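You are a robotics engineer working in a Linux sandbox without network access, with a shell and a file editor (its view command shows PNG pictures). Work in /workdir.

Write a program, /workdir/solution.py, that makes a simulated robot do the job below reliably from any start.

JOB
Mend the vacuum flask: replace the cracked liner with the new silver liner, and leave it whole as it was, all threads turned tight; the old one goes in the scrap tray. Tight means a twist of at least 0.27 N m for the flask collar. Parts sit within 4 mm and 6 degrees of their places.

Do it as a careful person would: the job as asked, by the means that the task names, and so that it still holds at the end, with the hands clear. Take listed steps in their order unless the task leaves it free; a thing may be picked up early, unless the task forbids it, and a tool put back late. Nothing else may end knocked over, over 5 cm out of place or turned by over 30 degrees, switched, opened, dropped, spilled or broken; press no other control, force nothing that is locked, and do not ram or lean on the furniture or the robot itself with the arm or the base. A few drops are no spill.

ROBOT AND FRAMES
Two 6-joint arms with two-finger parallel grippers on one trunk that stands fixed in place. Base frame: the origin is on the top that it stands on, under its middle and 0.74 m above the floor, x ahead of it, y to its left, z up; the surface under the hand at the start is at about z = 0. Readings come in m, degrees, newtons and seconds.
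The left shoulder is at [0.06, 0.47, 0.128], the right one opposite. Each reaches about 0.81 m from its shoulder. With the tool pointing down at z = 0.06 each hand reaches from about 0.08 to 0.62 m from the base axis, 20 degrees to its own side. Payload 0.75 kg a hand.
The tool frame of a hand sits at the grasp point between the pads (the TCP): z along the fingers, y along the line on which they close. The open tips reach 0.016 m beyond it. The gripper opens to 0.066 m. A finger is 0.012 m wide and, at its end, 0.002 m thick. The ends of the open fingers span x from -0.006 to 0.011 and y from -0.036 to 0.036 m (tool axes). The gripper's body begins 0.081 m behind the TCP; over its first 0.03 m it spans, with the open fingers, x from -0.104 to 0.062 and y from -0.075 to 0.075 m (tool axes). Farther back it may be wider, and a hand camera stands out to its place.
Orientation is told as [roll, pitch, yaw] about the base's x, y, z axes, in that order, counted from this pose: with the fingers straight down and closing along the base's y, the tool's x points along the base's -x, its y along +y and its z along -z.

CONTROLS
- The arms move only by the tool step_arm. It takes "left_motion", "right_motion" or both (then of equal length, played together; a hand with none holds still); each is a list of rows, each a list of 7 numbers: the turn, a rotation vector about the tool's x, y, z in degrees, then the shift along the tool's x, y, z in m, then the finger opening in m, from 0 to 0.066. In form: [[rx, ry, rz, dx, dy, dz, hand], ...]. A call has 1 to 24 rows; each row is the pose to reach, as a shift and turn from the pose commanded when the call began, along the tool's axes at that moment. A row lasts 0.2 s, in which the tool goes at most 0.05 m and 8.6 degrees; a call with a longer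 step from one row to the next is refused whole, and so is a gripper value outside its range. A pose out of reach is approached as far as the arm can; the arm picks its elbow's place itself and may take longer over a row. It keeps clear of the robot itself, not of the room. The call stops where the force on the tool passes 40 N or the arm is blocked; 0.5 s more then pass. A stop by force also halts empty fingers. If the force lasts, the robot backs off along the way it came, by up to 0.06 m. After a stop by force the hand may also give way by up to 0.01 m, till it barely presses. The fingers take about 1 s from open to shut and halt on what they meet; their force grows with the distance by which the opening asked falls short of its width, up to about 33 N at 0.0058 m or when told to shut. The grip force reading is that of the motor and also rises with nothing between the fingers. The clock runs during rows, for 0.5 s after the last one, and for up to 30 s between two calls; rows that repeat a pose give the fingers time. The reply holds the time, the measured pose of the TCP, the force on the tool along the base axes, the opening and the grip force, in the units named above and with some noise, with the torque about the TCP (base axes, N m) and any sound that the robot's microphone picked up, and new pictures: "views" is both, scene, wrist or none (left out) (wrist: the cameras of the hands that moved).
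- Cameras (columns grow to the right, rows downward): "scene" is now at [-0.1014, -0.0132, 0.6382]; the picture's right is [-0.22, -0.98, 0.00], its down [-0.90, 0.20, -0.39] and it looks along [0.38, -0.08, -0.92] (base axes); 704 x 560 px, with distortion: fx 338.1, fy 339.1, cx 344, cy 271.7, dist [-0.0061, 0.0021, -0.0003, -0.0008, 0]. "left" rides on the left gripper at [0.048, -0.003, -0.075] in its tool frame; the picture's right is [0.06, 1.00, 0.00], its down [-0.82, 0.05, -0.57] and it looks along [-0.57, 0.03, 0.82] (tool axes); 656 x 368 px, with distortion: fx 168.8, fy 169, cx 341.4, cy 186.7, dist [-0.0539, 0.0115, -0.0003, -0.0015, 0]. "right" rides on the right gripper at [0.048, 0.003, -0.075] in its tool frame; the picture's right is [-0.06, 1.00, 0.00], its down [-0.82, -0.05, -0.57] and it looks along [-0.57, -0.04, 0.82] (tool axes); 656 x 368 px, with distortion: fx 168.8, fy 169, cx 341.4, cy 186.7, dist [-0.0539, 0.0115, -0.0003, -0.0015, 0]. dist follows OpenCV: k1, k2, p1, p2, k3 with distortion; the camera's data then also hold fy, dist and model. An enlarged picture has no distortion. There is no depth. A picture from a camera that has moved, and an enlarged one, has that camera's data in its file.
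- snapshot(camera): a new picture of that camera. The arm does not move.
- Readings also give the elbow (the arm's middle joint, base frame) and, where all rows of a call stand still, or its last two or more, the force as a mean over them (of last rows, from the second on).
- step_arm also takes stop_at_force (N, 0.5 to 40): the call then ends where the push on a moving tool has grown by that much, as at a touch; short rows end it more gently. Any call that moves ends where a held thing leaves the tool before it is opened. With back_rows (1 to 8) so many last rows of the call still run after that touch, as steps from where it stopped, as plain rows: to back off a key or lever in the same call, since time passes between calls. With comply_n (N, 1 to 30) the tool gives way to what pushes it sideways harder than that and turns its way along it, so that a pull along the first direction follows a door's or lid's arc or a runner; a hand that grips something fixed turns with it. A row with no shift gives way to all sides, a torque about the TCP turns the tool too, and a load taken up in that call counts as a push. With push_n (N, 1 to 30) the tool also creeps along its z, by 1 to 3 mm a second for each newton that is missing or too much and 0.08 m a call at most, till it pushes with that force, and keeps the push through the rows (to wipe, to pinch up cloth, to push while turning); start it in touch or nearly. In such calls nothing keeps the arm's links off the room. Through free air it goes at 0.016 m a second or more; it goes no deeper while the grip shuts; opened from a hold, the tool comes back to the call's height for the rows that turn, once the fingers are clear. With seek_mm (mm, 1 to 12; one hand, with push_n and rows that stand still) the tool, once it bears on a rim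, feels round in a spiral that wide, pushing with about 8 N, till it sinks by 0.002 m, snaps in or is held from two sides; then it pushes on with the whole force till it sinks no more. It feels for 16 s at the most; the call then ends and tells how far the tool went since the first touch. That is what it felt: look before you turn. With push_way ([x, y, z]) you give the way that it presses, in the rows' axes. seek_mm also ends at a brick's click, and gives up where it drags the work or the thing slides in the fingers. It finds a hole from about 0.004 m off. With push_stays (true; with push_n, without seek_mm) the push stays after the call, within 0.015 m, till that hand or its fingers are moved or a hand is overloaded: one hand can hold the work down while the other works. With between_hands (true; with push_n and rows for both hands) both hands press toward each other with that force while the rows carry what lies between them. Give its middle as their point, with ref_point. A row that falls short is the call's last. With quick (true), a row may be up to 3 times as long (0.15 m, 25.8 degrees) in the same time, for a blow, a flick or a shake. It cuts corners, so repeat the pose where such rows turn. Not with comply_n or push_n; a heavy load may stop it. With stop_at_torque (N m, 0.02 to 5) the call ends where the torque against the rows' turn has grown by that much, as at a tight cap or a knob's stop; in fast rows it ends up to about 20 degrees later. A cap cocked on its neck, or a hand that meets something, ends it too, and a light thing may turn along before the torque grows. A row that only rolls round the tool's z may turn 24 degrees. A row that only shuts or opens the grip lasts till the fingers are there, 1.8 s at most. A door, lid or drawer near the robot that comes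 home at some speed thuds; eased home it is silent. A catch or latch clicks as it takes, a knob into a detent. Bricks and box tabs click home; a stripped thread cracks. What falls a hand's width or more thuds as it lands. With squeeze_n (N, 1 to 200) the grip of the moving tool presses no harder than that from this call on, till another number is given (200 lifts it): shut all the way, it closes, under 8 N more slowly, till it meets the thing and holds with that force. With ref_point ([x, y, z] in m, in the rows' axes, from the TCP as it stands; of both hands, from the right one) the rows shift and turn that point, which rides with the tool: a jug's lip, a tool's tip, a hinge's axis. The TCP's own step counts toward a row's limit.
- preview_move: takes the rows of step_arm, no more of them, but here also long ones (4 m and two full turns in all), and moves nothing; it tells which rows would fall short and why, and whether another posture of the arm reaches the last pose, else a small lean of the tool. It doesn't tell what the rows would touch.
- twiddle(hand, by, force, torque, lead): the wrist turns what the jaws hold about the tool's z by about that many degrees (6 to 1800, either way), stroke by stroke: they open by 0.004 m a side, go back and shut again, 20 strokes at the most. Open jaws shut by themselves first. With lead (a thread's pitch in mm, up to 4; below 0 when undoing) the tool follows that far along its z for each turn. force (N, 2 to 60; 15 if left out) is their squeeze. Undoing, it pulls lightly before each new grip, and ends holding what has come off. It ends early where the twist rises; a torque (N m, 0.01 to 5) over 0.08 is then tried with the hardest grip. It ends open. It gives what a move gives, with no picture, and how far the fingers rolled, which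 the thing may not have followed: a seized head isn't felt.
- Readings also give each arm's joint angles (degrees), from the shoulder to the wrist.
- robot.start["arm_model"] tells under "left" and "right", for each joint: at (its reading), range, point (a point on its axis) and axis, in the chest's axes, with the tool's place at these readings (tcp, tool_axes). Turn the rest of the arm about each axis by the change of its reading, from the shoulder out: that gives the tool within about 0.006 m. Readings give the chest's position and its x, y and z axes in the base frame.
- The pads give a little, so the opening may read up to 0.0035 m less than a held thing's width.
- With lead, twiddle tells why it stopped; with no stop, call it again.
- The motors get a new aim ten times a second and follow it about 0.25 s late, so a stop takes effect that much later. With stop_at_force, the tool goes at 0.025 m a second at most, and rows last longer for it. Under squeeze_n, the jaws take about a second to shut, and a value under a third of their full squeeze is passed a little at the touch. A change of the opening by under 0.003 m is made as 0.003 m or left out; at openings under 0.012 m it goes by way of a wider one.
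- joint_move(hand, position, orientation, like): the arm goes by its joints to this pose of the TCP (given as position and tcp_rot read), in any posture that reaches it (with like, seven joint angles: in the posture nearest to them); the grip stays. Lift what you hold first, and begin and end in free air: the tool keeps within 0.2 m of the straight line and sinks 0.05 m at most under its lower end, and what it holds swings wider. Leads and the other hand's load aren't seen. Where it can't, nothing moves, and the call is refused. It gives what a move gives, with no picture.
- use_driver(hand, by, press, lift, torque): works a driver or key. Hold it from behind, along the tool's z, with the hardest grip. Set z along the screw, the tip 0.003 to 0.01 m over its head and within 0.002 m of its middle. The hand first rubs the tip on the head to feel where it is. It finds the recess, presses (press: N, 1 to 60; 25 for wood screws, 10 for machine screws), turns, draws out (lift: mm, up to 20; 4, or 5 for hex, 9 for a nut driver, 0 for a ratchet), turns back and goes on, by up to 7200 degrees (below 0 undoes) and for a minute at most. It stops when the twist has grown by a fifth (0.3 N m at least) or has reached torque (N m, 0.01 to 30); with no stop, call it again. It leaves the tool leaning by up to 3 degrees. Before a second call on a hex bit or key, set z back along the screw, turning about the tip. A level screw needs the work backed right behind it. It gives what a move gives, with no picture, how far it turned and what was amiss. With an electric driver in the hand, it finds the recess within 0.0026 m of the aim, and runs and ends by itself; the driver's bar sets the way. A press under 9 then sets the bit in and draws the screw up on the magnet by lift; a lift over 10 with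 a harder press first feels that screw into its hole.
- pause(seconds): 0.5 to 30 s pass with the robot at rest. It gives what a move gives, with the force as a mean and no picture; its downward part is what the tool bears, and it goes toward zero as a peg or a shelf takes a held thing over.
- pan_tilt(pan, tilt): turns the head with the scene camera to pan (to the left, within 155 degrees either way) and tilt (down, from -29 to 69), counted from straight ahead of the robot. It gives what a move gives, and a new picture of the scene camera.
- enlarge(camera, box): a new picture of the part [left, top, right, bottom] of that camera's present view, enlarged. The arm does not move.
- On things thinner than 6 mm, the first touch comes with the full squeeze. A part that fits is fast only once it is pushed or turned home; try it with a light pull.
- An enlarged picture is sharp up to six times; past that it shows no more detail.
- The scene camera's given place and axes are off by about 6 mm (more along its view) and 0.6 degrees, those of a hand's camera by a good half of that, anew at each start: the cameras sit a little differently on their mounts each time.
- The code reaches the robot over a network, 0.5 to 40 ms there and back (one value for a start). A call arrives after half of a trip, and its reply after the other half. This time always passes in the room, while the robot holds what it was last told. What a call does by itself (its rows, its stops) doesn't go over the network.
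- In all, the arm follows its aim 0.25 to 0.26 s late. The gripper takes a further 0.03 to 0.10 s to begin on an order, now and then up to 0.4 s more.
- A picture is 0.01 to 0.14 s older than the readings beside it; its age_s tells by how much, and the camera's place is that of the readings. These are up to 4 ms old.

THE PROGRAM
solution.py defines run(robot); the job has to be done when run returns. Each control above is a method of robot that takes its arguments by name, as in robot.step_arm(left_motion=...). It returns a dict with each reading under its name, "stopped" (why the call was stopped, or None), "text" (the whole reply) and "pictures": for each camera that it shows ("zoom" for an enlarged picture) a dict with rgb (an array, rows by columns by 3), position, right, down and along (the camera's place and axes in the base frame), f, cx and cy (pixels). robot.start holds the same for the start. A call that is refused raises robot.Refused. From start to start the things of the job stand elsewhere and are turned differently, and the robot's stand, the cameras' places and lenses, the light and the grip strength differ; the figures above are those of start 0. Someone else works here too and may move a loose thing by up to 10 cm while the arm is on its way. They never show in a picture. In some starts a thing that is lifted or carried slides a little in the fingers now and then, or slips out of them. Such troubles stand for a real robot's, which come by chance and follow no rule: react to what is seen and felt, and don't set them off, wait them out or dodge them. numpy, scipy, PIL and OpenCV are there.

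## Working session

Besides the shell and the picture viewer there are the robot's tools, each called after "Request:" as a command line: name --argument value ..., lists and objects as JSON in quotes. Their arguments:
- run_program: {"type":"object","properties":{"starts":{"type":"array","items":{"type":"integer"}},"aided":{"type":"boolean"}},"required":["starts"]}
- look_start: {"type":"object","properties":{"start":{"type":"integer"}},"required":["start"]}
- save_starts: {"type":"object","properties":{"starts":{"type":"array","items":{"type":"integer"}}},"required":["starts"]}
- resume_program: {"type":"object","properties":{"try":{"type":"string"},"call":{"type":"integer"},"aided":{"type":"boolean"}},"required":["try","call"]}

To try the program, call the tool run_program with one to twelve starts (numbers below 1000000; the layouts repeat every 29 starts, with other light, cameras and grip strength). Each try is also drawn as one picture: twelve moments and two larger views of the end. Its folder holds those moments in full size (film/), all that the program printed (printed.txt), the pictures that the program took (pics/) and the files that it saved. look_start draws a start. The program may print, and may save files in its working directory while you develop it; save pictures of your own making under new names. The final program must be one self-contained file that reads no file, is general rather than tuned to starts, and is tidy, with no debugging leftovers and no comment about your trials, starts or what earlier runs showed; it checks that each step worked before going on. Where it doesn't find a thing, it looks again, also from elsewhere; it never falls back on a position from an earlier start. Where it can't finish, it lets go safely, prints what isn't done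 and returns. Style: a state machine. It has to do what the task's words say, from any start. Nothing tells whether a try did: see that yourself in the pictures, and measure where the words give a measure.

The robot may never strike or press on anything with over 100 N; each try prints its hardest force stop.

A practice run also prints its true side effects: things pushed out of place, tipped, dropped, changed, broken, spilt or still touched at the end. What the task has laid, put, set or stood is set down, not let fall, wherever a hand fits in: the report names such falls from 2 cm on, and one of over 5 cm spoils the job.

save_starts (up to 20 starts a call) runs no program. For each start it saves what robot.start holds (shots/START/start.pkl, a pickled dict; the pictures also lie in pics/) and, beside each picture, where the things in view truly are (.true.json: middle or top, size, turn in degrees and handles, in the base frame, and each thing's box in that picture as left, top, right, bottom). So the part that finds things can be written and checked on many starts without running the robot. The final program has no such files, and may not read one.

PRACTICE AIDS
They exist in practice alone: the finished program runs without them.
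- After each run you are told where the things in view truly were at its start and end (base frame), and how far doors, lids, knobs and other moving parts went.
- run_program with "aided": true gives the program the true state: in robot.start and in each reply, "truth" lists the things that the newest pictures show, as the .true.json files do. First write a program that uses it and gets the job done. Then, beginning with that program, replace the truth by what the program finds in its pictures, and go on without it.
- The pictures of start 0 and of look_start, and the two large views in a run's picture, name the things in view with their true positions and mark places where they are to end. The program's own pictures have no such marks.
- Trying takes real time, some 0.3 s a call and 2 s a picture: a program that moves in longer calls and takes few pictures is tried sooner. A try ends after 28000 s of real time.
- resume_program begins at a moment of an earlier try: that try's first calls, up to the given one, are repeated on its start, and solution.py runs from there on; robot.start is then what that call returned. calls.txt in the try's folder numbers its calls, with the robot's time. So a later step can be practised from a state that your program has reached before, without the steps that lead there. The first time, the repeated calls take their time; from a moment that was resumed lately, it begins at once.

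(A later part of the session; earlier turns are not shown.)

View /workdir/dev/ends_068.png

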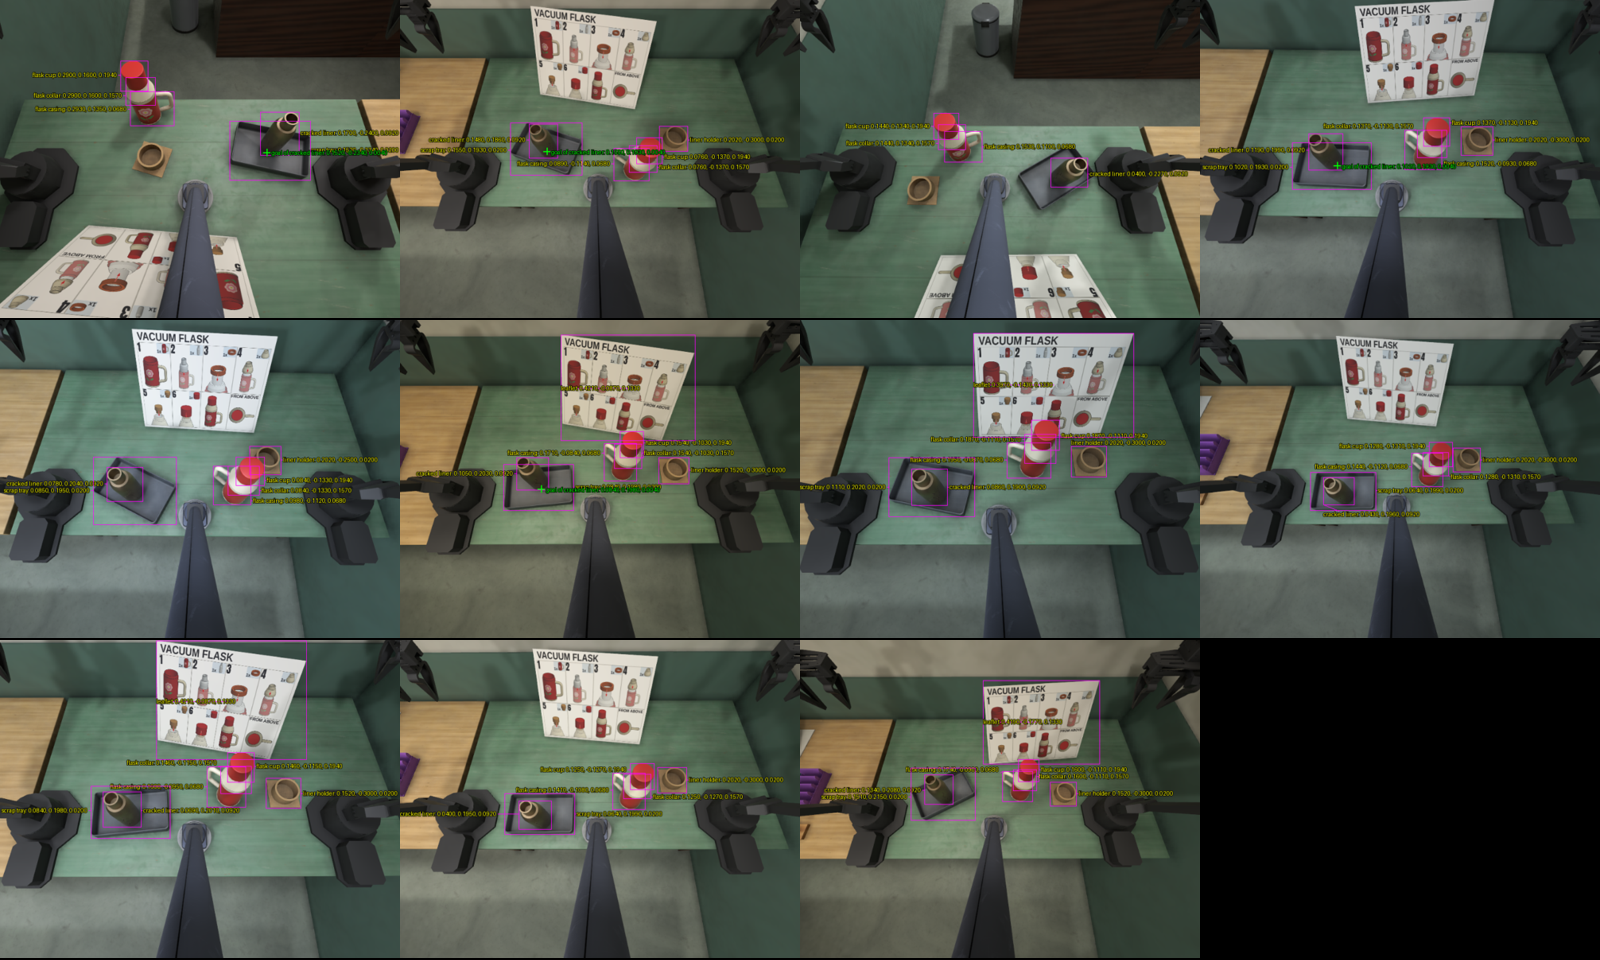

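```bash
cd /workdir && sed -n 292,520p src/80_job.py; sed -n 640,722p src/80_job.py
```

```text
    def fasten(self):
        self.settle_flask()
        {SEAL: self.seat_seal, COLLAR: self.screw_collar_on, CUP: self.press_cup}[self.room.inside[-1]]()
        self.fastened = True
        return State.SURVEY

    def check(self):
        self.let_handle_go()
        self.search([FLASK, OLD_LINER])
        if not self.room.in_tray(OLD_LINER):
            raise Trouble("the cracked liner is not in the tray")
        print("The flask is mended, and the cracked liner is in the scrap tray.")
        return State.DONE

    def recover(self):
        room = self.room
        self.steadying = self.steadying and self.holds_handle()
        for hand in self.free_hands():
            hand.shun()
            self.empty(hand)
        self.suspect = set(room.loose)
        if self.stuck:
            self.let_handle_go()
            self.doubted.add(FLASK)
        if self.stuck in (State.STEADY, State.TAKE_OFF, State.SCRAP, State.PUT_ON, State.FASTEN):
            self.unsure = bool(room.inside)
        elif self.stuck is State.INSPECT:
            self.unsure = False
        if self.stuck is State.SCRAP and OLD_LINER in room.loose:
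            # If it has fallen into the tray and cannot be stood up there, it stays as it lies.
            self.scrapped = True
        # A part that has left the fingers may have fallen into its place.
        for part in [part for part in room.astray() if part in room.next_in_line()][:1]:
            self.note_put_in(part)
            self.unsure = True
        return State.SURVEY

    def give_up(self):
        room, self.steadying = self.room, False
        for action in (self.empty, Hand.rest):
            for hand in self.hands:
                with suppress(Trouble):
                    action(hand)
        undone = [f"the {part.name} is not in the flask" for part in (NEW_LINER, *TOP_PARTS) if part not in room.inside]
        if not (OLD_LINER in room.loose and room.in_tray(OLD_LINER)):
            undone.append("the cracked liner is not in the scrap tray")
        if not self.fastened:
            undone.append(f"the {room.inside[-1].name} is not fast")
        print(f"Not done: {'; '.join(undone) or 'the result could not be checked'}.")
        return State.DONE

    # ---- finding things on the bench

    def look_round(self, pan, tilt):
        view = self.rig.look(pan, tilt)
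        view.hide(solid_corners(MAST))
        return Survey(view, partial(self.rig.zoom, "scene", view), self.room, self.hands)

    def outlooks(self):
        """Surveys from ever new places: those of the head, then those of the hands."""
        self.scene = self.look_round(0, 69)
        yield self.scene
        self.let_handle_go()
        for pan in (35, -35):
            yield self.look_round(pan, 62)
        for hand in self.hands if self.room.bench else ():
            for position, axes in plan_overviews(hand):
                hand.approach(position, axes, within=0.015)
                yield Survey(hand.look(None), hand.look, self.room, self.hands)
            hand.rest()

    def search(self, wanted):
        """See whether the tall things still stand where they did, and look on till those wanted are found."""
        room, wanted = self.room, set(wanted)
        watched = {NEW_LINER, OLD_LINER, *self.suspect}.intersection(room.loose)
        if not self.steadying:
            watched.add(FLASK)
        self.suspect = set()
        for scene in self.outlooks():
            if room.bench is None:
                room.bench = scene.find_bench()
                if room.bench is None:
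                    continue
                room.walls = scene.find_walls(room.bench)
            room.leaflet = room.leaflet or scene.find_leaflet()
            if scene is self.scene or room.tray is None:
                tray, holder = scene.find_tray(), scene.find_holder()
                room.tray, room.holder = renewed(room.tray, tray), renewed(room.holder, holder)
            if self.unsure and self.find_part(scene, room.inside[-1]):
                self.note_taken_out()
                self.unsure = False
            for part in [part for part in (FLASK, *PARTS.values()) if part in wanted | watched]:
                if self.find_flask(scene) if part is FLASK else self.find_part(scene, part):
                    wanted.discard(part)
                    self.doubted.discard(part)
            if room.tray and not wanted:
                break
            watched = set()
        else:
            room.loose = {part: pose for part, pose in room.loose.items() if part not in wanted}
            self.doubted &= {FLASK}
            raise Trouble(f"the {wanted.pop().name if wanted else 'tray'} is nowhere to be seen")
        for hand in self.free_hands():
            hand.rest()

    def find_flask(self, scene):
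        """Look for the flask as it should be, then with a part less or a part more."""
        room, count = self.room, max(len(self.room.inside) - 1, 0)
        shapes = [stacked(CASING, *TOP_PARTS[:n]) for n in (count, count - 1, count + 1) if 0 <= n <= len(TOP_PARTS)]
        for shape in shapes:
            for guess in scene.guesses(shape, room.flask, attitudes_of(FLASK)[:1], ["flask"]):
                view, fit, pose = scene.closer_look(shape, guess)
                if fit.support > SEEN:
                    handle, clearness = find_handle(view, fit.pose, [(shape, fit.pose)])
                    if room.flask is None or norm(pose.foot - room.flask.foot) > 0.02:
                        room.flask, room.handle = pose, bearing(pose.foot - view.origin)
                    if clearness > 0.15:
                        room.handle = handle
                    return True
        return False

    def find_part(self, scene, part):
        room = self.room
        known = room.loose.get(part)
        kinds = attitudes_of(part)[:None if known is None or part in self.doubted else 1]
        for guess in scene.guesses(part.shape, known, kinds, [part, "tray"]):
            blockers = room.blockers(part, guess)
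            view, fit, pose = scene.closer_look(part.shape, guess, blockers)
            enough = SEEN if guess is known else FOUND
            if fit.support > enough and share_in_sight(view, part.shape, fit.pose, blockers) > 0.4:
                if guess is not known or part in self.doubted or norm(pose.foot - known.foot) > 0.02:
                    room.loose[part] = pose
                return True
        return False

    # ---- seeing things with a hand's camera

    def look_into_flask(self, part, extra=0.0):
        """Bring the worker over the flask as if to put a part in; gives its yaw there."""
        room, hand = self.room, self.worker
        pose = Pose(room.flask.at(part.seat), UP)
        yaw, _ = hand.best_grasp(part, pose, LEANS[:1], part.depth + 0.02, ["flask"])
        position, axes = hand_on(part, pose, yaw, 0.0)
        position[2] = max(room.flask_top(), part.seat + part.shape.top) + 0.035 + extra
        # From straight above the bare casing shows little but its rim.
        aside = np.array([0.0] if COLLAR in room.inside else [0.04, 0.02, 0.0])
        costs = hand.costs(position + np.outer(aside, axes[:, 0]), axes, [], ["flask"]) - 15 * aside
        hand.approach(position, axes, axes[:, 0] * aside[np.argmin(costs)])
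        return yaw

    def fit_in_flask(self, hand, parts, reach, lean, rise, margin=0.0):
        """Fit some of the flask's parts together; the pose is told as that of the flask's foot."""
        room, shape = self.room, stacked(*parts)
        others = [part for part in (CASING, *room.inside) if part not in parts]
        view = hand.look(envelope(shape, room.flask, max(reach + 0.006, margin)))
        fit = fit_shape(view, shape, room.flask, reach, lean, rise,
                        blockers=[(stacked(*others), room.flask)] if others and COLLAR not in parts else ())
        if fit.support < (GLIMPSED if self.steadying and parts == (CASING,) else SEEN):
            self.doubted.add(FLASK)
            raise Trouble(f"the {parts[-1].name} is not where it should be")
        return view, fit

    def see_flask(self, hand, reach):
        inside = self.room.inside
        parts = (CASING, COLLAR, inside[-1]) if CORK in inside else (CASING, COLLAR) if COLLAR in inside else (CASING,)
        view, fit = self.fit_in_flask(hand, parts, reach, 1.0, 0.003)
        self.room.flask = realigned(fit.pose, stacked(*parts).top, UP)
        return view

    def see_liner(self, hand):
        _, fit = self.fit_in_flask(hand, tuple(self.room.inside), 0.006, 1.0, 0.003)
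        return realigned(fit.pose, SEAL.seat + 0.02, UP)

    def find_in_flask(self, part, extra=0.0):
        """The pose in which a part shows on or over its seat, from either of two sides, if it does."""
        room, seat = self.room, self.room.flask.raised(part.seat)
        blockers = [(stacked(CASING, *(other for other in room.inside if other is not part)), room.flask)]
        for _ in range(2):
            self.look_into_flask(part, extra)
            view = self.worker.look(envelope(part.shape, seat.raised(0.015), 0.04))
            fit = best_fit(fit_shape(view, part.shape, seat.raised(height), 0.007, lean, 0.008, blockers)
                           for height, lean in ((0.0, 2.0), (0.017, 12.0), (0.034, 8.0)))
            # The cracked liner's rim may pass for the cork, and the empty casing's own rims for a liner.
            genuine = part in TOP_PARTS or fit.score > 0.45
            if fit.support > SEEN and (looks_closed(view, part.shape, fit.pose) if part is CORK else genuine):
                return fit.pose
            self.worker.shun()
        return None

    def is_seated(self, part, pose):
        seat = self.room.flask.raised(part.seat)
        leeway = {SEAL: 0.005, COLLAR: THREAD_LENGTH + 0.005}.get(part, max(0.006, part.depth / 8))
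        return np.dot(pose.foot - seat.foot, seat.axis) < leeway and angle_between(pose.axis, seat.axis) < 8

    def locate(self, part, hand, reach):
        """Look where a part is, loose or topmost in the flask."""
        room = self.room
        if part in room.loose:
            guess, lodged = room.loose[part], part is room.lodged()
            view = hand.look(envelope(part.shape, guess, reach + 0.006))
            lean = 5.0 if lodged or guess.tilt > 10 else 1.5
            fit = fit_shape(view, part.shape, guess, reach, lean, 0.003 + reach / 3, room.blockers(part, guess))
            if fit.support < SEEN:
                self.doubted.add(part)
                raise Trouble(f"the {part.name} is not where it should be")
            if lodged:
                room.loose[part] = fit.pose
            elif guess.tilt > 10:
                # Seen from the side, a part tells little of its distance; the bench does.
                room.loose[part] = levelled(view, part.shape, fit.pose, guess, part.touch)
            else:
                room.loose[part] = realigned(fit.pose, part.touch, UP)
            return room.loose[part]
        if part is COLLAR:
            _, fit = self.fit_in_flask(hand, (COLLAR,), min(reach, 0.012), 2.0, 0.007)
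            return realigned(fit.pose.raised(part.seat), part.touch, UP)
        if part in (FLASK, CUP, CORK) or reach > 0.01:
            self.see_flask(hand, reach)
        return (room.flask if part in (FLASK, CUP, CORK) else self.see_liner(hand)).raised(part.seat)

    # ---- moving things

    def free_hands(self):
        return [hand for hand in self.hands if not (self.steadying and hand is self.steadier)]

    def holds_handle(self):
        return self.HANDLE_GAPS[0] < self.steadier.gap < self.HANDLE_GAPS[1]

    def settle_flask(self):
                hand.hold = hand.hold.raised(-0.005)
                return
        hand.feel(seated)
        hand.leave()
        raise Trouble("the seal does not come off the neck")

    def seat_seal(self):
        room, hand = self.room, self.worker
        for _ in range(3):
            pose, seat = self.find_in_flask(SEAL), room.flask.raised(SEAL.seat)
            if pose is None:
                self.note_taken_out()
                raise Trouble("the seal is not on the liner's neck")
            if self.is_seated(SEAL, pose):
                return
            slope, outward = bearing(pose.axis - seat.axis), bearing(hand.position - hand.link.shoulder)
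            yaw = min((slope + 90, slope - 90), key=lambda yaw: abs(wrap(yaw - outward)))
            hand.press(pose.at(SEAL.shape.top) + UP * 0.01, tool_axes(yaw), 0.043, 20)
        raise Trouble("the seal does not go down the neck")

    def grip_collar(self, spin):
        """Roll the open fingers round the collar to this wrist reading and grip it; tells how far it is undone."""
        hand = self.worker
        if hand.part:
            hand.let_go()
        hand.twist(spin - hand.posture[5])
        self.settle_flask()
        pose = self.locate(COLLAR, hand, 0.008)
        position, axes = hand_on(COLLAR, pose, bearing(-hand.axes[:, 0]), 0.0)
        hand.slide(position, axes, within=0.0008)
        hand.close_on(COLLAR, pose)
        self.room.flask = Pose(at_height(pose.foot, self.room.flask.foot[2]), UP)
        self.collar_level = self.collar_level or pose.foot[2]
        return pose.foot[2] - self.collar_level

    def firm_spin(self, near):
        """The wrist reading near this one at which the steadier's counter-force bears square on the pads."""
        hand = self.worker
        return near + wrap(2 * (hand.posture[5] + bearing(hand.axes[:, 0]) - self.room.handle - near)) / 2

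    def unscrew_collar(self):
        hand = self.worker
        for spin in [self.firm_spin(self.SPIN_END - 90)] + [self.SPIN_END] * 5:
            needed = 360 * max(THREAD_LENGTH + 0.0015 - self.grip_collar(spin), 0.001) / THREAD_PITCH
            stroke = spin + self.SPIN_END
            if needed <= stroke:
                # At the end of its thread it may catch, and must not be wrenched.
                hand.twist_against(self.SEATED_TORQUE, -needed, 14, -THREAD_PITCH * needed / 360)
                return
            hand.twist(-stroke, -THREAD_PITCH * stroke / 360)
        raise Trouble("the collar does not come undone")

    def screw_collar_on(self):
        hand, stroke = self.worker, 2 * self.SPIN_END
        advance = THREAD_PITCH * stroke / 360
        hand.reach_for(COLLAR, self.room.flask.raised(COLLAR.seat + THREAD_LENGTH), bearing(-hand.axes[:, 0]), 0.0,
                       partial(self.locate, COLLAR))
        for _ in range(7):
            self.grip_collar(-self.SPIN_END)
            if hand.twist_against(self.SEATED_TORQUE, stroke, 14, advance + 0.002) < self.SEATED_TORQUE:
                continue
            if self.grip_collar(self.firm_spin(0.0)) > THREAD_LENGTH / 2:
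                # It binds high on the thread, so it has started askew.
                self.grip_collar(self.SPIN_END)
                hand.twist_against(self.TIGHT_ENOUGH, -stroke, 14, -advance)
            elif hand.twist_against(self.TIGHT_AIM, 32, 2) >= self.TIGHT_ENOUGH:
                hand.leave()
                return
        raise Trouble("the collar does not come tight")

    def press_cup(self):
        self.look_into_flask(CUP)
        self.see_flask(self.worker, 0.015)
        if not self.worker.press(self.room.flask.at(FLASK.shape.top), self.worker.axes, 0.02, 35):
            pose = self.find_in_flask(CUP)
            if not (pose and self.is_seated(CUP, pose)):
                self.unsure = True
                raise Trouble("the cup does not go home")


def run(robot):
    Job(robot).run(State.START)
```

```bash
cd /workdir && cat src/45_room.py; ls dev | head -80; cat dev/wrap.py | head -80
```

```text
# A rectangle on the bench: its middle and the bearing of its length.
Patch = namedtuple("Patch", "middle yaw")

BENCH_SIZE = np.array([0.7, 1.2])
TRAY_SIZE, TRAY_FLOOR, TRAY_RIM = np.array([0.230, 0.140]), 0.004, 0.040
HOLDER_SIZES = ((0.045, 0.040), (0.068, 0.004))
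LEAFLET_WIDTH, LEAFLET_HEIGHT, LEAFLET_SLANT = 0.42, 0.265, 0.125
HANDLE_REACH, HANDLE_RADIUS = 0.084, 0.007
HANDLE_BALLS = ((0.055, 0.043), (0.076, 0.046), (0.078, 0.075), (0.076, 0.102), (0.055, 0.104))
MAST = Solid.post(Pose(np.zeros(3), unit([-0.2, 0, 0.56])), 0.028, 0.6)
ROBOT_BODY = [MAST, Solid.post(Pose(np.zeros(3), UP), 0.05, 0.02),
              *[solid for side in (1, -1) for solid in (
                  Solid.post(Pose(SHOULDER * [1, side, 0], UP), 0.105, 0.02),
                  Solid.post(Pose(SHOULDER * [1, side, 0], UP), 0.06, 0.15),
                  Solid.box(SHOULDER * [1, side, 0] - [0.13, 0, 0], 0, 0.14, 0.11, 0.07))]]


def flask_solids(pose, handle, top):
    return [Solid.post(pose, 0.042, min(top, 0.15)), Solid.post(pose, 0.030, top),
            Solid.box(pose.at(0.028) + heading(handle) * 0.065, handle, 0.054, 0.016, 0.09)]


def balls_of(shape, pose):
    """Balls that roughly fill a round part, down to its underside."""
    radius = min(shape.radius, shape.top / 2)
    heights = np.linspace(radius, shape.top - radius, int(np.ceil(shape.top / radius)))
    if shape.top > 0.06:
        return np.array([[*pose.at(height), shape.radius] for height in heights])
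    ring = heading(np.arange(0, 360, 60)) @ swing(UP, pose.axis).T * (shape.radius - radius / 2)
    return np.array([[*(pose.at(height) + way), radius / 2]
                     for height in (radius / 2, shape.top - radius / 2) for way in ring])


class Room:
    """What is known to be where."""

    def __init__(self):
        self.bench = self.tray = self.holder = self.leaflet = self.flask = self.handle = None
        self.walls, self.planned = [], []
        self.inside = [OLD_LINER, SEAL, COLLAR, CORK, CUP]
        self.loose = {}

    def flask_top(self):
        return stacked(CASING, *self.inside).top

    def next_in_line(self):
        """The parts that could be the next to go into the flask."""
        return TOP_PARTS[len(self.inside) - 1:][:1] if self.inside else [NEW_LINER, OLD_LINER]

    def astray(self):
        """The parts whose place is not known."""
        return [part for part in PARTS.values() if part not in self.inside and part not in self.loose]

    def in_tray(self, part):
        middle = (self.loose[part].at(part.shape.top / 2) - self.tray.middle) @ turn(UP * self.tray.yaw)
        return bool(np.all(np.abs(middle[:2]) < TRAY_SIZE / 2 - 0.01))

    def lodged(self):
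        """The loose part, if there is one, that has caught on top of the flask."""
        return next((part for part, pose in self.loose.items()
                     if pose.foot[2] > 0.015 + part.seat / 2 and norm((pose.foot - self.flask.foot)[:2]) < 0.04), None)

    def neighbours(self, part):
        """The other loose parts near a loose one, nearest first."""
        apart = {other: norm(pose.at(other.shape.top / 2) - self.loose[part].at(part.shape.top / 2))
                 for other, pose in self.loose.items() if other is not part}
        return [other for other in sorted(apart, key=apart.get) if apart[other] < 0.16]

    def blockers(self, part, pose):
        """The shapes, with their poses, that may hide some of a loose part in this pose."""
        things = [(other.shape, place) for other, place in self.loose.items() if other is not part]
        things += [(stacked(CASING, *self.inside), self.flask)] if self.flask else []
        middle = pose.at(part.shape.top / 2)
        return [(shape, place) for shape, place in things if norm((place.foot - middle)[:2]) < 0.1 + shape.top]

    def solids(self, without=()):
        """Every obstacle but the floor and the arms; without holds loose parts and names of things to leave out."""
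        found = ROBOT_BODY + self.walls + self.planned
        found += [Solid.post(pose, part.shape.radius, part.shape.top)
                  for part, pose in self.loose.items() if part not in without]
        if self.flask and "flask" not in without:
            found += flask_solids(self.flask, self.handle, self.flask_top())
        if self.tray and "tray" not in without:
            found.append(Solid.box(*self.tray, *TRAY_SIZE, TRAY_RIM))
        if self.holder and "holder" not in without:
            found += [Solid.post(Pose(self.holder.middle, UP), *size) for size in HOLDER_SIZES]
        if self.leaflet and "leaflet" not in without:
            foot, yaw = self.leaflet
            back = heading(yaw + 90)
            slope = np.array([LEAFLET_SLANT, LEAFLET_HEIGHT])
            axes = turn(UP * yaw) @ turn([bearing(slope) - 90, 0, 0])
            found += [Solid(foot + axes[:, 2] * norm(slope) / 2 + axes[:, 1] * 0.01, axes,
                            np.array([LEAFLET_WIDTH, 0.02, norm(slope)]) / 2, 0.0),
                      Solid.box(foot + back * (LEAFLET_SLANT + 0.02), yaw, LEAFLET_WIDTH, 0.1, 0.15)]
        return found

    def distance(self, points, without=()):
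        return np.min([solid.distance(points) for solid in self.solids(without)], 0)

    def from_bench_edge(self, points):
        inward = BENCH_SIZE / 2 - np.abs((points - self.bench.middle) @ turn(UP * self.bench.yaw))[..., :2]
        return inward.min(-1)
20_vision_old.py
_res.py
_v.py
a.png
b.png
base.py
build.sh
bundle.py
cal2.py
cal3.py
dims.pkl
ed.py
ends_068.png
lay.py
lg.sh
m0.png
m12.png
m18.png
m6.png
mk.sh
mont.py
off.py
p_cal.py
p_col.py
p_lib.py
p_one.py
p_s0.py
p_s1.py
p_sq.py
res.sh
seal.py
sl.sh
slides.py
slip.py
slip2.py
slips.py
solution_068.py
src_v1
sum.sh
t1.py
t10.py
t11.py
t12.py
t13.py
t14.py
t15.py
t16.py
t17.py
t2.py
t20.py
t21.py
t3.py
t4.py
t5.py
t6.py
t7.py
t8.py
t9.py
tB.py
unused.py
vt.py
wrap.py


# ======================= development wrapper (never in the final file) =======================
import pickle, time, traceback
np.set_printoptions(precision=1, suppress=True, linewidth=200)
_LOG = open("log.txt", "w")
_S = {"n": 0, "pic": 0, "t": 0.0, "truth": None, "reply": None}
def log(*a):
    print(f"[{_S['n']} t={_S['t']:.0f}]", *a, file=_LOG, flush=True)
def mm(v): return np.array(v) * 1000
_call = Rig.call
def _logged(self, control, **k):
    try:
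        r = _call(self, control, **k)
    except Trouble as e:
        log("REFUSED", control, e); raise
    _S["n"] += 1; _S["t"] = r.get("time_s", _S["t"]); _S["reply"] = r
    if r.get("truth"): _S["truth"] = r["truth"]
    h = k.get("hand") or next((s for s in ("left", "right") if s + "_motion" in k), None)
    if h:
        rows = k.get(h + "_motion") or [[0] * 7]
        extra = " | ".join(x for x in r["text"].split("\n") if not x.startswith(("left_", "right_", "chest", "head", "time_s")) and "joints allow" not in x)
        log(f"  {h[0].upper()} {len(rows)}r p={mm(r[h+'_position'])} q={np.delete(r[h+'_joint angles'],2)} F={r[h+'_ft_force']} Mz={r[h+'_moment'][2]} gap={r[h+'_finger_gap']*1000:.1f}/{r[h+'_gripper_force']:.0f}",
            {a: b for a, b in k.items() if not a.endswith("_motion")} or "", r["stopped"] or "", extra[:160])
    return r
Rig.call = _logged
_fit = fit_shape
def fit_shape(view, shape, guess, *a, **k):
    if len(a) > 3: a, k = a[:3], dict(blockers=a[3])
    f = _fit(view, shape, guess, *a, **k)
    _S["pic"] += 1
    hgt = shape.top
    log(f"  fit#{_S['pic']} {'+'.join(str(c) for c, _ in shape.pieces)} top={mm(f.pose.at(hgt))} d={mm(f.pose.at(hgt)-guess.at(hgt))} ax={np.degrees(f.pose.axis[:2])} sup={f.support:.2f} sc={f.score:.2f}")
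    im = np.clip(view.rgb * 1.3, 0, 255).astype(np.uint8)
    line = outline_in(view, shape, f.pose, k.get("blockers", ()))
    for p in line.pixels: cv2.circle(im, tuple(np.round(p * 16).astype(int)), 14, (0, 255, 255), -1, cv2.LINE_AA, 4)
    cv2.putText(im, f"#{_S['pic']} {f.support:.2f}", (5, 25), 0, 0.8, (255, 255, 0), 2)
    cv2.imwrite(f"fit{_S['pic']:03d}.jpg", im[..., ::-1])
    state = {a: b for a, b in view.__dict__.items() if a not in ("_made", "rgb", "hidden")}
    state["jpg"] = cv2.imencode(".jpg", view.rgb.astype(np.uint8), [cv2.IMWRITE_JPEG_QUALITY, 97])[1]
    state["mask"] = cv2.imencode(".png", view.hidden.astype(np.uint8))[1]
    pickle.dump(dict(view=state, pieces=shape.pieces, guess=tuple(guess), a=a, k={x: y for x, y in k.items() if x != "blockers"},
                     blockers=[(s.pieces, tuple(p)) for s, p in k.get("blockers", ())], fit=(tuple(f.pose), f.support)), open(f"fit{_S['pic']:03d}.pkl", "wb"))
    return f
_STEPS = []
def _state(name):
    f = getattr(Job, name)
    def g(self, *a):
        log(f"== {name.upper()} inside={[p.name for p in self.room.inside]}" + (f" station={mm(self.station.foot)} {self.station.handle:.0f}" if self.station and name == "bring_flask" else ""))
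        if name != "next_step":
            try: _snapshot(self, name)
            except Exception as e: log("nosnap", e)
        try:
            return f(self, *a)
        except Trouble as e:
            log("!! TROUBLE", e); raise
    setattr(Job, name, g)
_PARTS = {n: globals()[n] for n in 'CASING OLD_LINER NEW_LINER SEAL SEAL_ACROSS COLLAR CORK CUP FLASK'.split()}
def _snapshot(job, name):
    import gzip
    class P(pickle.Pickler):
        def persistent_id(self, o):
            if o is job.rig.robot: return ("robot",)
            if o is job.rig.readings: return ("readings", {k: v for k, v in o.items() if k not in ("pictures", "truth")})
            if isinstance(o, Part): return ("part", next(n for n, p in _PARTS.items() if p is o))
            if isinstance(o, partial) or type(o).__name__ == "method": return ("empty",)
            if isinstance(o, State): return ("state", o.name)
            if isinstance(o, type) and globals().get(o.__name__) is o and o.__module__ == Job.__module__: return ("class", o.__name__)
            if isinstance(o, np.ndarray) and o.size > 100000 and o.dtype == np.float32: return ("half", o.astype(np.float16))
            if isinstance(o, dict) and o and all(isinstance(v, np.ndarray) and v.size > 100000 for v in o.values()): return ("empty",)
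    with gzip.open(f"job{_S['n']:04d}.pkl", "wb", compresslevel=1) as f:
        P(f).dump((job, name, _S["n"], _S["pic"]))
def _restore(path, robot):
    import gzip
    class U(pickle.Unpickler):
        def persistent_load(self, i):
            return {"robot": lambda: robot, "readings": lambda: i[1], "part": lambda: _PARTS[i[1]], "state": lambda: State[i[1]],
                    "class": lambda: globals()[i[1]], "half": lambda: i[1].astype(np.float32), "empty": dict}[i[0]]()
    job, name, _S["n"], _S["pic"] = U(gzip.open(path)).load()
    job.__dict__.setdefault('scrapped', OLD_LINER in job.room.loose)
```

```bash
cd /workdir && cat dev/lay.py dev/off.py dev/base.py | head -120; sed -n 80,140p dev/wrap.py; sed -n 520,643p src/80_job.py; grep -n "def taking_costs" -B22 -A22 src/65_hand.py; ls runs/068_start24/pics | head -12; ls runs/068_start20/pics | wc -l
```

```text
exec(open('/workdir/dev/vt.py').read())
def truth(n):
    t=json.load(open(f'/workdir/shots/{n}/pics/000_scene.true.json'))
    t=t['things'] if isinstance(t,dict) else t
    return {x['name']:x for x in t}
def start(n): return pickle.load(open(f'/workdir/shots/{n}/start.pkl','rb'))
# exec it: loadjob(run, call) -> Job restored offline
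import os; os.chdir('/tmp')
import subprocess
_src=''.join(open('/workdir/src/'+f).read() for f in sorted(os.listdir('/workdir/src')))+open('/workdir/dev/wrap.py').read()
exec(compile(_src,'sol','exec'))
os.chdir('/workdir')
def loadjob(run,call):
    class R: Refused=RuntimeError
    return _restore(f'/workdir/runs/{run}/job{call:04d}.pkl',R())[0]
import numpy as np, cv2, json
from scipy.spatial.transform import Rotation as Rot
np.set_printoptions(precision=4,suppress=True,linewidth=170)
R0=np.diag([-1.,1,-1])
def rpy2R(r): return Rot.from_euler('xyz',r,degrees=True).as_matrix()@R0
def R2rpy(R): return Rot.from_matrix(R@R0).as_euler('xyz',degrees=True)
def Rz(a): return Rot.from_euler('z',a,degrees=True).as_matrix()
def toolR(az,tilt,flip=False):
    """fingers lean toward azimuth az by tilt from straight down"""
    R=Rz(az)@Rot.from_euler('y',-tilt,degrees=True).as_matrix()@R0
    return R@Rz(180) if flip else R
class D:
    def __init__(s,robot):
        s.r=robot; s.last=robot.start; s.gap={h:min(0.066,robot.start[h+'_finger_gap']) for h in('left','right')}; s.n=0; s.v=False
    def call(s,name,**k):
        r=getattr(s.r,name)(**k); s.n+=1
        if 'left_position' in r: s.last=r
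        return r
    def pose(s,h): return np.array(s.last[h+'_position']),rpy2R(s.last[h+'_tcp_rot'])
    def show(s,h,tag=''):
        l=s.last
        print(f"[{s.n}] {tag} t={l['time_s']} p={l[h+'_position']} r={l[h+'_tcp_rot']} F={l[h+'_ft_force']} M={l[h+'_moment']} gap={l[h+'_finger_gap']} gf={l[h+'_gripper_force']} stop={l['stopped']}")
    def extra(s,r=None):
        r=r or s.last
        print('   >>',' | '.join(x for x in r['text'].split('\n') if not x.startswith(('left_','right_','chest','head','time_s')) and 'joints allow' not in x))
    def rel(s,h,dp=(0,0,0),dR=None,gap=None,step=0.02,ang=6,hold=0,n=None,**k):
        """dp, dR in base axes"""
        p,R=s.pose(h)
        if gap is not None: s.gap[h]=gap
        t=R.T@np.array(dp,float); w=np.zeros(3) if dR is None else R.T@Rot.from_matrix(dR).as_rotvec(degrees=True)
        n=n or int(max(1,np.ceil(np.linalg.norm(t)/step),np.ceil(np.linalg.norm(w)/ang)))
        rows=[[*(w*i/n),*(t*i/n),s.gap[h]] for i in list(range(1,n+1))+[n]*hold]
        return s.call('step_arm',**{h+'_motion':[[float(x) for x in r] for r in rows]},**k)
    def move(s,h,p,R=None,gap=None,step=0.025,ang=7,it=2,tol=0.001,**k):
        p=np.array(p,float)
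        if R is None: R=s.pose(h)[1]
        j=0
        while j<it:
            p0,Ra=s.pose(h); dp=p-p0; rv=Rot.from_matrix(R@Ra.T).as_rotvec(degrees=True)
            if j and np.linalg.norm(dp)<tol and np.linalg.norm(rv)<0.5: break
            n=max(np.linalg.norm(dp)/step,np.linalg.norm(rv)/ang); f=min(1,22/max(n,1e-6))
            r=s.rel(h,dp*f,Rot.from_rotvec(rv*f,degrees=True).as_matrix(),gap,step,ang,**k)
            if s.v: s.show(h,'  mv')
            if r['stopped']: s.show(h,'STOP'); s.extra(); break
            if f==1: j+=1
    def grip(s,h,gap,**k): return s.rel(h,gap=gap,**k)
    def truth(s,r,names=None):
        for t in r.get('truth') or []:
            if t['name'] in('leaflet','scrap','scrap tray','liner holder') and not names: continue
            if names and t['name'] not in names: continue
            print('      T',t['name'],t.get('centre'),'sz',t.get('size'),'yaw',t.get('yaw'),'tilt',t.get('tilt'),t.get('foot_top_z'),{k:v for k,v in t.items() if k not in('name','centre','size','yaw','tilt','foot_top_z','box','handles')} or '')
        return {t['name']:t for t in r.get('truth') or []}
    def zoom(s,p,half=0.12,cam='scene'):
        if not hasattr(s,'cam'): s.cam=(s.r.start.get('pictures') or {}).get('scene') or s.call('snapshot',camera='scene')['pictures']['scene']
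        c=s.cam
        d=np.array(p)-c['position']; z=d@c['along']; u=c['cx']+c['f']*(d@c['right'])/z; v=c['cy']+c['f']*(d@c['down'])/z; w=c['f']*half/z
        return s.call('enlarge',camera=cam,box=[int(u-w*1.25),int(v-w),int(u+w*1.25),int(v+w)])
def boot(robot,gaps):
    d=D.__new__(D); d.r=robot; d.n=0; d.v=False
    d.last=robot.pause(seconds=0.5); d.gap=gaps
    return d
def roll(d,h,by,dz=0,step=20,**k):
    n=int(np.ceil(abs(by)/step))
    rows=[[0,0,by*i/n,0,0,dz*i/n,d.gap[h]] for i in range(1,n+1)]
    return d.call('step_arm',**{h+'_motion':rows},**k)
    job.__dict__.setdefault('scrapped', OLD_LINER in job.room.loose)
    return job, name
RESUME, PROBE = None, None
for _n in State:
    if _n is not State.DONE: _state(_n.name.lower())
def _note(cls, name, fmt):
    f = getattr(cls, name)
    def g(self, *a, **k):
        r = f(self, *a, **k)
        log(f" > {name}", fmt(self, a, r)); return r
    setattr(cls, name, g)
_note(Arm, "calibrate", lambda s, a, r: f"{r:.2f} {s.link.offsets}")
_note(Arm, "feel", lambda s, a, r: f"short {r*1000:.1f} off {mm(s.position - a[0])}")
_note(Hand, "check_hold", lambda s, a, r: f"{s.part.name} touch@{mm(s.hold.at(s.part.touch))} tilt {np.degrees(s.hold.axis[:2])}")
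_note(Hand, "lower", lambda s, a, r: f"short {r*1000:.1f} target {mm(a[0].foot)}")
_note(Job, "find_flask", lambda s, a, r: f"{r} {mm(s.room.flask.foot) if s.room.flask else None} {s.room.handle}")
_note(Job, "find_part", lambda s, a, r: f"{a[1].name} {r} {mm(s.room.loose[a[1]].foot) if a[1] in s.room.loose else None}")
_note(Job, "grip_collar", lambda s, a, r: f"height {r*1000:.1f}")
_fh = find_handle
def find_handle(*a):
    r = _fh(*a); log("  handle %.0f q=%.2f" % r); return r
_run = run
def run(robot):
    t0 = time.process_time()
    try:
        if RESUME:
            job, name = _restore(RESUME, robot)
            PROBE(job) if PROBE else job.run(State[name.upper()])
        else: _run(robot)
    except Exception: log(traceback.format_exc()); print("EXC", traceback.format_exc()[-300:])
    log("cpu", round(time.process_time() - t0))
_note(Arm, "twist_against", lambda s, a, r: f"peak {r:.2f}")
_slide = Arm.slide
def _sl(self, position, axes=None, within=0.002, pace=0.5):
    n = _S["n"]
    _slide(self, position, axes, within, pace)
    if within < 0.0015: log(f" > slide n={_S['n'] - n} within={within*1000:.1f} off {mm(self.position - position)} sag {self.sag[:3].round(2).tolist()} play {self.play.round(2).tolist()}")
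Arm.slide = _sl
_print, _said = print, set()
def print(*a, **k):
    if "file" in k: return _print(*a, **k)
    s = " ".join(map(str, a)).split(": ", 1)[-1].replace("; the commanded pose is now the measured one", "")[:110]
    if s not in _said and "SIM" not in s: _print(s)
    _said.add(s)
    def settle_flask(self):
        """Take the handle anew, so that a flask which was pulled askew stands flat again."""
        if self.steadying:
            self.steadier.grip(0.03)
            self.steadier.grip(0.0)
            if not self.holds_handle():
                raise Trouble("the handle has left the fingers")

    def let_handle_go(self):
        if self.steadying:
            self.steadying = False
            self.steadier.let_go()
            self.steadier.withdraw(0.06)
            self.steadier.rest()

    def free_spots(self, hand, part):
        """Spots where a hand can stand a part out of the way, and how unfit each is."""
        room, station = self.room, self.station
        spots, unfit = bench_spots(room, part.shape.radius, [part])
        reach = np.linalg.norm((spots - hand.link.shoulder)[:, :2], axis=1)
        unfit += in_the_way(spots, room.flask.foot, station.foot, station.handle)
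        unfit += np.linalg.norm(spots - station.foot, axis=1)
        unfit += 10 * np.abs(reach - np.clip(reach, 0.27, 0.42)) + 2 * np.maximum(0.12 - room.from_bench_edge(spots), 0)
        unfit += ~self.scene.is_bare(spots, part.shape.radius + 0.01)
        spots, unfit = spots[np.argsort(unfit)[:40]], np.sort(unfit)[:40]
        load, hand.load = hand.load, None
        unfit += np.sort(hand.grasp_costs(part, Pose(spots[:, None], UP), YAWS[::2], 0.0, 0.06, [part]))[:, 3]
        hand.load = load
        if not np.isfinite(unfit.min()):
            raise Trouble(f"there is no room for the {part.name}")
        return spots, unfit

    def park(self, hand):
        """Stand the held part on a free spot."""
        part = PARTS[hand.part.name]
        spots, unfit = self.free_spots(hand, part)
        self.room.loose[part] = hand.set_down(Pose(spots[np.argmin(unfit)], UP))

    def fetch(self, hand, part, yaw, lean):
        """Pick a loose part up from the bench."""
        room = self.room
        pose = hand.reach_for(part, room.loose[part], yaw, lean, partial(self.locate, part))
        if part is SEAL:
            # For so shallow a grip the bench is a surer gauge than the picture.
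            hand.feel(hand.position - UP * (SEAL_LAP + 0.01))
            hand.slide(hand.position + UP * SEAL_LAP, within=0.0007, pace=0.25)
        hand.close_on(part, pose)
        del room.loose[part]
        self.lift_clear(hand)
        hand.slide(hand.position + UP * 0.015, within=0.003, pace=0.25)
        hand.check_hold()

    def draw_out(self, hand, part, leans):
        """Take the topmost part off the flask."""
        room = self.room
        pose = room.flask.raised(part.seat)
        yaw, lean = hand.best_grasp(part, Pose(pose.foot, UP), leans, part.depth + 0.025, ["flask"])
        pose = hand.reach_for(part, pose, yaw, lean, partial(self.locate, part))
        if part is COLLAR:
            self.unscrew_collar()
        else:
            hand.close_on(part, pose)
        self.note_taken_out()
        self.lift_clear(hand)
        hand.check_hold()

    def lift_clear(self, hand):
        """Draw the held part straight up out of the flask, if it is in it."""
        part, start = hand.part, hand.position
        way = self.room.flask.at(part.seat + part.depth + 0.012) - hand.from_tool(hand.hold).foot
        if norm(way[:2]) > 0.03 or way[2] <= 0:
            return
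        if part is SEAL_ACROSS:
            self.strip_seal(hand, start + UP * way[2])
        elif hand.feel(start + UP * way[2], step=0.008, give=0.03) > 0.01:
            raise Trouble(f"the {part.name} is stuck")

    def empty(self, hand):
        """Set down what a hand still holds, open it and draw it back."""
        room, part = self.room, hand.part
        hand.relax()
        if hand.holding and part is not FLASK and part not in room.inside:
            with suppress(Trouble):
                self.lift_clear(hand)
                hand.slide(hand.position + UP * 0.01, within=0.004)
                self.park(hand)
        if hand.part:
            pose = hand.from_tool(hand.hold)
            if part is FLASK:
                room.flask = Pose(at_height(pose.foot, 0), UP)
            if hand.holding and part not in room.inside:
                with suppress(Trouble):
                    hand.feel(hand.position - UP * (pose.foot[2] - part.shape.underhang(pose.axis) + 0.005), step=0.008)
        hand.let_go()
        with suppress(Trouble):
            hand.withdraw(0.045)
        hand.grip(OPEN)

    # ---- the seal, the collar and the cup

    @staticmethod
    def raise_seal(hand, position):
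        for _ in range(4):
            # The gripper may take the seal's flattening for a loss and stop.
            with suppress(Trouble):
                hand.feel(position, give=0.03)
                return

    def strip_seal(self, hand, clear):
        """Draw the seal up off the neck, if it follows the fingers, and then hold it firmly."""
        seated = hand.position
        self.raise_seal(hand, seated + UP * 0.022)
        held = hand.from_tool(hand.hold)
        fit = fit_shape(hand.look(envelope(SEAL.shape, held, 0.02)), SEAL.shape, held.raised(-0.005), 0.004, 3.0, 0.008,
                        [(stacked(OLD_LINER), self.room.flask)])
        if fit.support < SEEN or held.foot[2] - fit.pose.foot[2] < 0.004:
            self.raise_seal(hand, clear)
            hand.grip(0.0, 15)
            if hand.grip(0.0, 15) < OLD_LINER.width - 0.002:
                # It sinks a little in the fingers as it flattens.
                hand.hold = hand.hold.raised(-0.005)
                return
        hand.feel(seated)
        hand.leave()
33-    return Pose(pose.at(height) - axis * height, axis)
34-
35-
36-class Hand(Arm):
37-    """An arm that takes round parts and puts them in place; hold is the held part's pose in tool axes."""
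38-
39-    def __init__(self, rig, side, room):
40-        super().__init__(rig, side, room)
41-        self.part = self.hold = None
42-
43-    def costs(self, positions, axes, shifts, without):
44-        """How hard each tool pose is, with these shifts from it; the fingers have to close level."""
45-        postures = self.postures_for(np.where(np.abs(axes[..., 2, 1:2]) < 0.2, positions, np.nan), axes, shifts)
46-        detour = np.nan_to_num(np.abs(postures[..., 0, 3:] - self.posture[3:]).sum(-1))
47-        return self.strain(postures, without) + 0.0003 * detour
48-
49-    def grasp_costs(self, part, pose, yaws, leans, rise, without):
50-        """How hard it is to hold a part in each of these ways and raise it, or to put it there."""
51-        positions, axes = hand_on(part, pose, yaws, leans)
52-        shifts = [stand_off(part, pose.axis, axes, 0.025), UP * rise]
53-        return self.costs(positions, axes, shifts, without) + np.abs(leans) / 150
54-
55:    def taking_costs(self, part, pose, yaws, leans, rise, without):
56-        """Likewise for taking it: the arm is least sure along its reach, so a snug grasp should close across that."""
57-        positions, axes = hand_on(part, pose, yaws, leans)
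58-        along_reach = np.sum((positions - self.link.shoulder) * axes[..., 1], -1)
59-        snugness = (0.015 * along_reach / (part.opening - part.width)) ** 2
60-        return self.grasp_costs(part, pose, yaws, leans, rise, without) + snugness
61-
62-    def best_grasp(self, part, pose, leans, rise, without):
63-        """The easiest yaw and lean at which to take a part."""
64-        yaws = bearing(pose.axis) + YAWS
65-        costs = self.taking_costs(part, pose, yaws, leans, rise, without)
66-        if not np.isfinite(costs.min()):
67-            raise Trouble(f"the {self.side} arm cannot get at the {part.name}")
68-        lean, yaw = least(costs)
69-        return yaws[yaw], leans[lean, 0]
70-
71-    def rest(self):
72-        position = np.array([0.28, -0.42 * self.link.mirror, 0.34])
73-        if norm(position - self.position) > 0.03 or angle_between(self.axes[:, 2], -UP) > 10:
74-            self.approach(position, tool_axes(0.0), within=0.015)
75-
76-    def withdraw(self, distance):
77-        self.slide(self.position - self.axes[:, 2] * distance, within=0.004, pace=0.3)
000_left.json
000_left.png
000_right.json
000_right.png
000_scene.json
000_scene.png
005_scene.json
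005_scene.png
006_zoom.json
006_zoom.png
007_zoom.json
007_zoom.png
710
```

```bash
cd /workdir && grep -n -i "stopped\|left the" runs/068_start20/calls.txt | head -5; sed -n 1,3p runs/068_start20/calls.txt | cut -c1-200; awk 'NR>=255 && NR<=345' runs/068_start20/calls.txt | cut -c1-90; ls runs/068_start20/pics | grep png | awk 'NR>=60 && NR<=125' | tr '\n' ' '
```

```text
1 0.8 s joint_move
2 1.5 s joint_move
3 4.3 s step_arm
255 417.5 s enlarge
256 419.7 s step_arm
257 421.1 s step_arm
258 422.4 s step_arm
259 424.4 s step_arm
260 425.9 s step_arm
261 427.2 s step_arm
262 428.6 s step_arm
263 429.9 s step_arm
264 431.5 s step_arm
265 432.8 s step_arm
266 432.9 s enlarge
267 434.9 s step_arm
268 436.4 s step_arm
269 437.7 s step_arm
270 439.1 s step_arm
271 440.4 s step_arm
272 442.0 s step_arm
273 443.0 s step_arm
274 444.4 s step_arm
275 445.7 s step_arm
276 447.3 s step_arm
277 449.4 s step_arm
278 450.1 s step_arm
279 452.9 s step_arm
280 453.9 s pan_tilt
281 455.6 s enlarge
282 455.7 s enlarge
283 456.4 s enlarge
284 457.6 s enlarge
285 458.3 s enlarge
286 462.9 s step_arm
287 462.9 s enlarge
288 468.4 s step_arm
289 469.4 s pan_tilt
290 470.1 s enlarge
291 471.8 s step_arm
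292 472.7 s step_arm
293 477.3 s step_arm
294 477.3 s enlarge
295 482.8 s step_arm
296 485.9 s step_arm
297 487.3 s step_arm
298 487.3 s enlarge
299 490.4 s step_arm
300 491.7 s step_arm
301 492.5 s step_arm
302 494.4 s step_arm
303 495.2 s step_arm
304 498.4 s step_arm
305 499.4 s pan_tilt
306 501.1 s enlarge
307 501.2 s enlarge
308 502.1 s enlarge
309 503.4 s enlarge
310 504.1 s enlarge
311 508.9 s step_arm
312 512.6 s step_arm
313 512.7 s enlarge
314 516.0 s step_arm
315 516.1 s enlarge
316 521.8 s step_arm
317 525.6 s step_arm
318 526.6 s pan_tilt
319 527.3 s enlarge
320 529.1 s enlarge
321 530.5 s step_arm
322 532.0 s step_arm
323 534.4 s step_arm
324 539.0 s step_arm
325 540.5 s pan_tilt
326 541.5 s enlarge
327 541.9 s enlarge
328 543.8 s pan_tilt
329 544.9 s enlarge
330 549.2 s step_arm
331 549.2 s enlarge
332 550.3 s enlarge
333 553.6 s step_arm
334 553.7 s enlarge
335 557.3 s step_arm
336 557.3 s enlarge
337 558.5 s enlarge
338 560.8 s step_arm
339 562.6 s step_arm
340 562.6 s enlarge
341 566.1 s step_arm
342 566.2 s enlarge
343 567.3 s enlarge
344 567.4 s enlarge
345 567.8 s enlarge
322_zoom.png 323_zoom.png 324_zoom.png 326_zoom.png 328_scene.png 329_zoom.png 333_zoom.png 337_zoom.png 345_scene.png 346_zoom.png 347_zoom.png 348_zoom.png 349_zoom.png 350_zoom.png 353_zoom.png 355_zoom.png 358_scene.png 359_zoom.png 360_zoom.png 365_scene.png 366_zoom.png 367_zoom.png 368_scene.png 369_zoom.png 371_zoom.png 372_zoom.png 374_zoom.png 376_zoom.png 377_zoom.png 380_zoom.png 382_zoom.png 383_zoom.png 384_zoom.png 385_zoom.png 387_zoom.png 388_zoom.png 404_scene.png 405_zoom.png 406_zoom.png 407_zoom.png 408_zoom.png 409_zoom.png 410_zoom.png 411_zoom.png 412_zoom.png 413_zoom.png 414_zoom.png 417_zoom.png 419_zoom.png 421_scene.png 422_zoom.png 423_zoom.png 424_zoom.png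 425_scene.png 426_zoom.png 427_zoom.png 428_scene.png 429_zoom.png 431_zoom.png 432_zoom.png 434_zoom.png 436_zoom.png 437_zoom.png 440_zoom.png 442_zoom.png 443_zoom.png 
```

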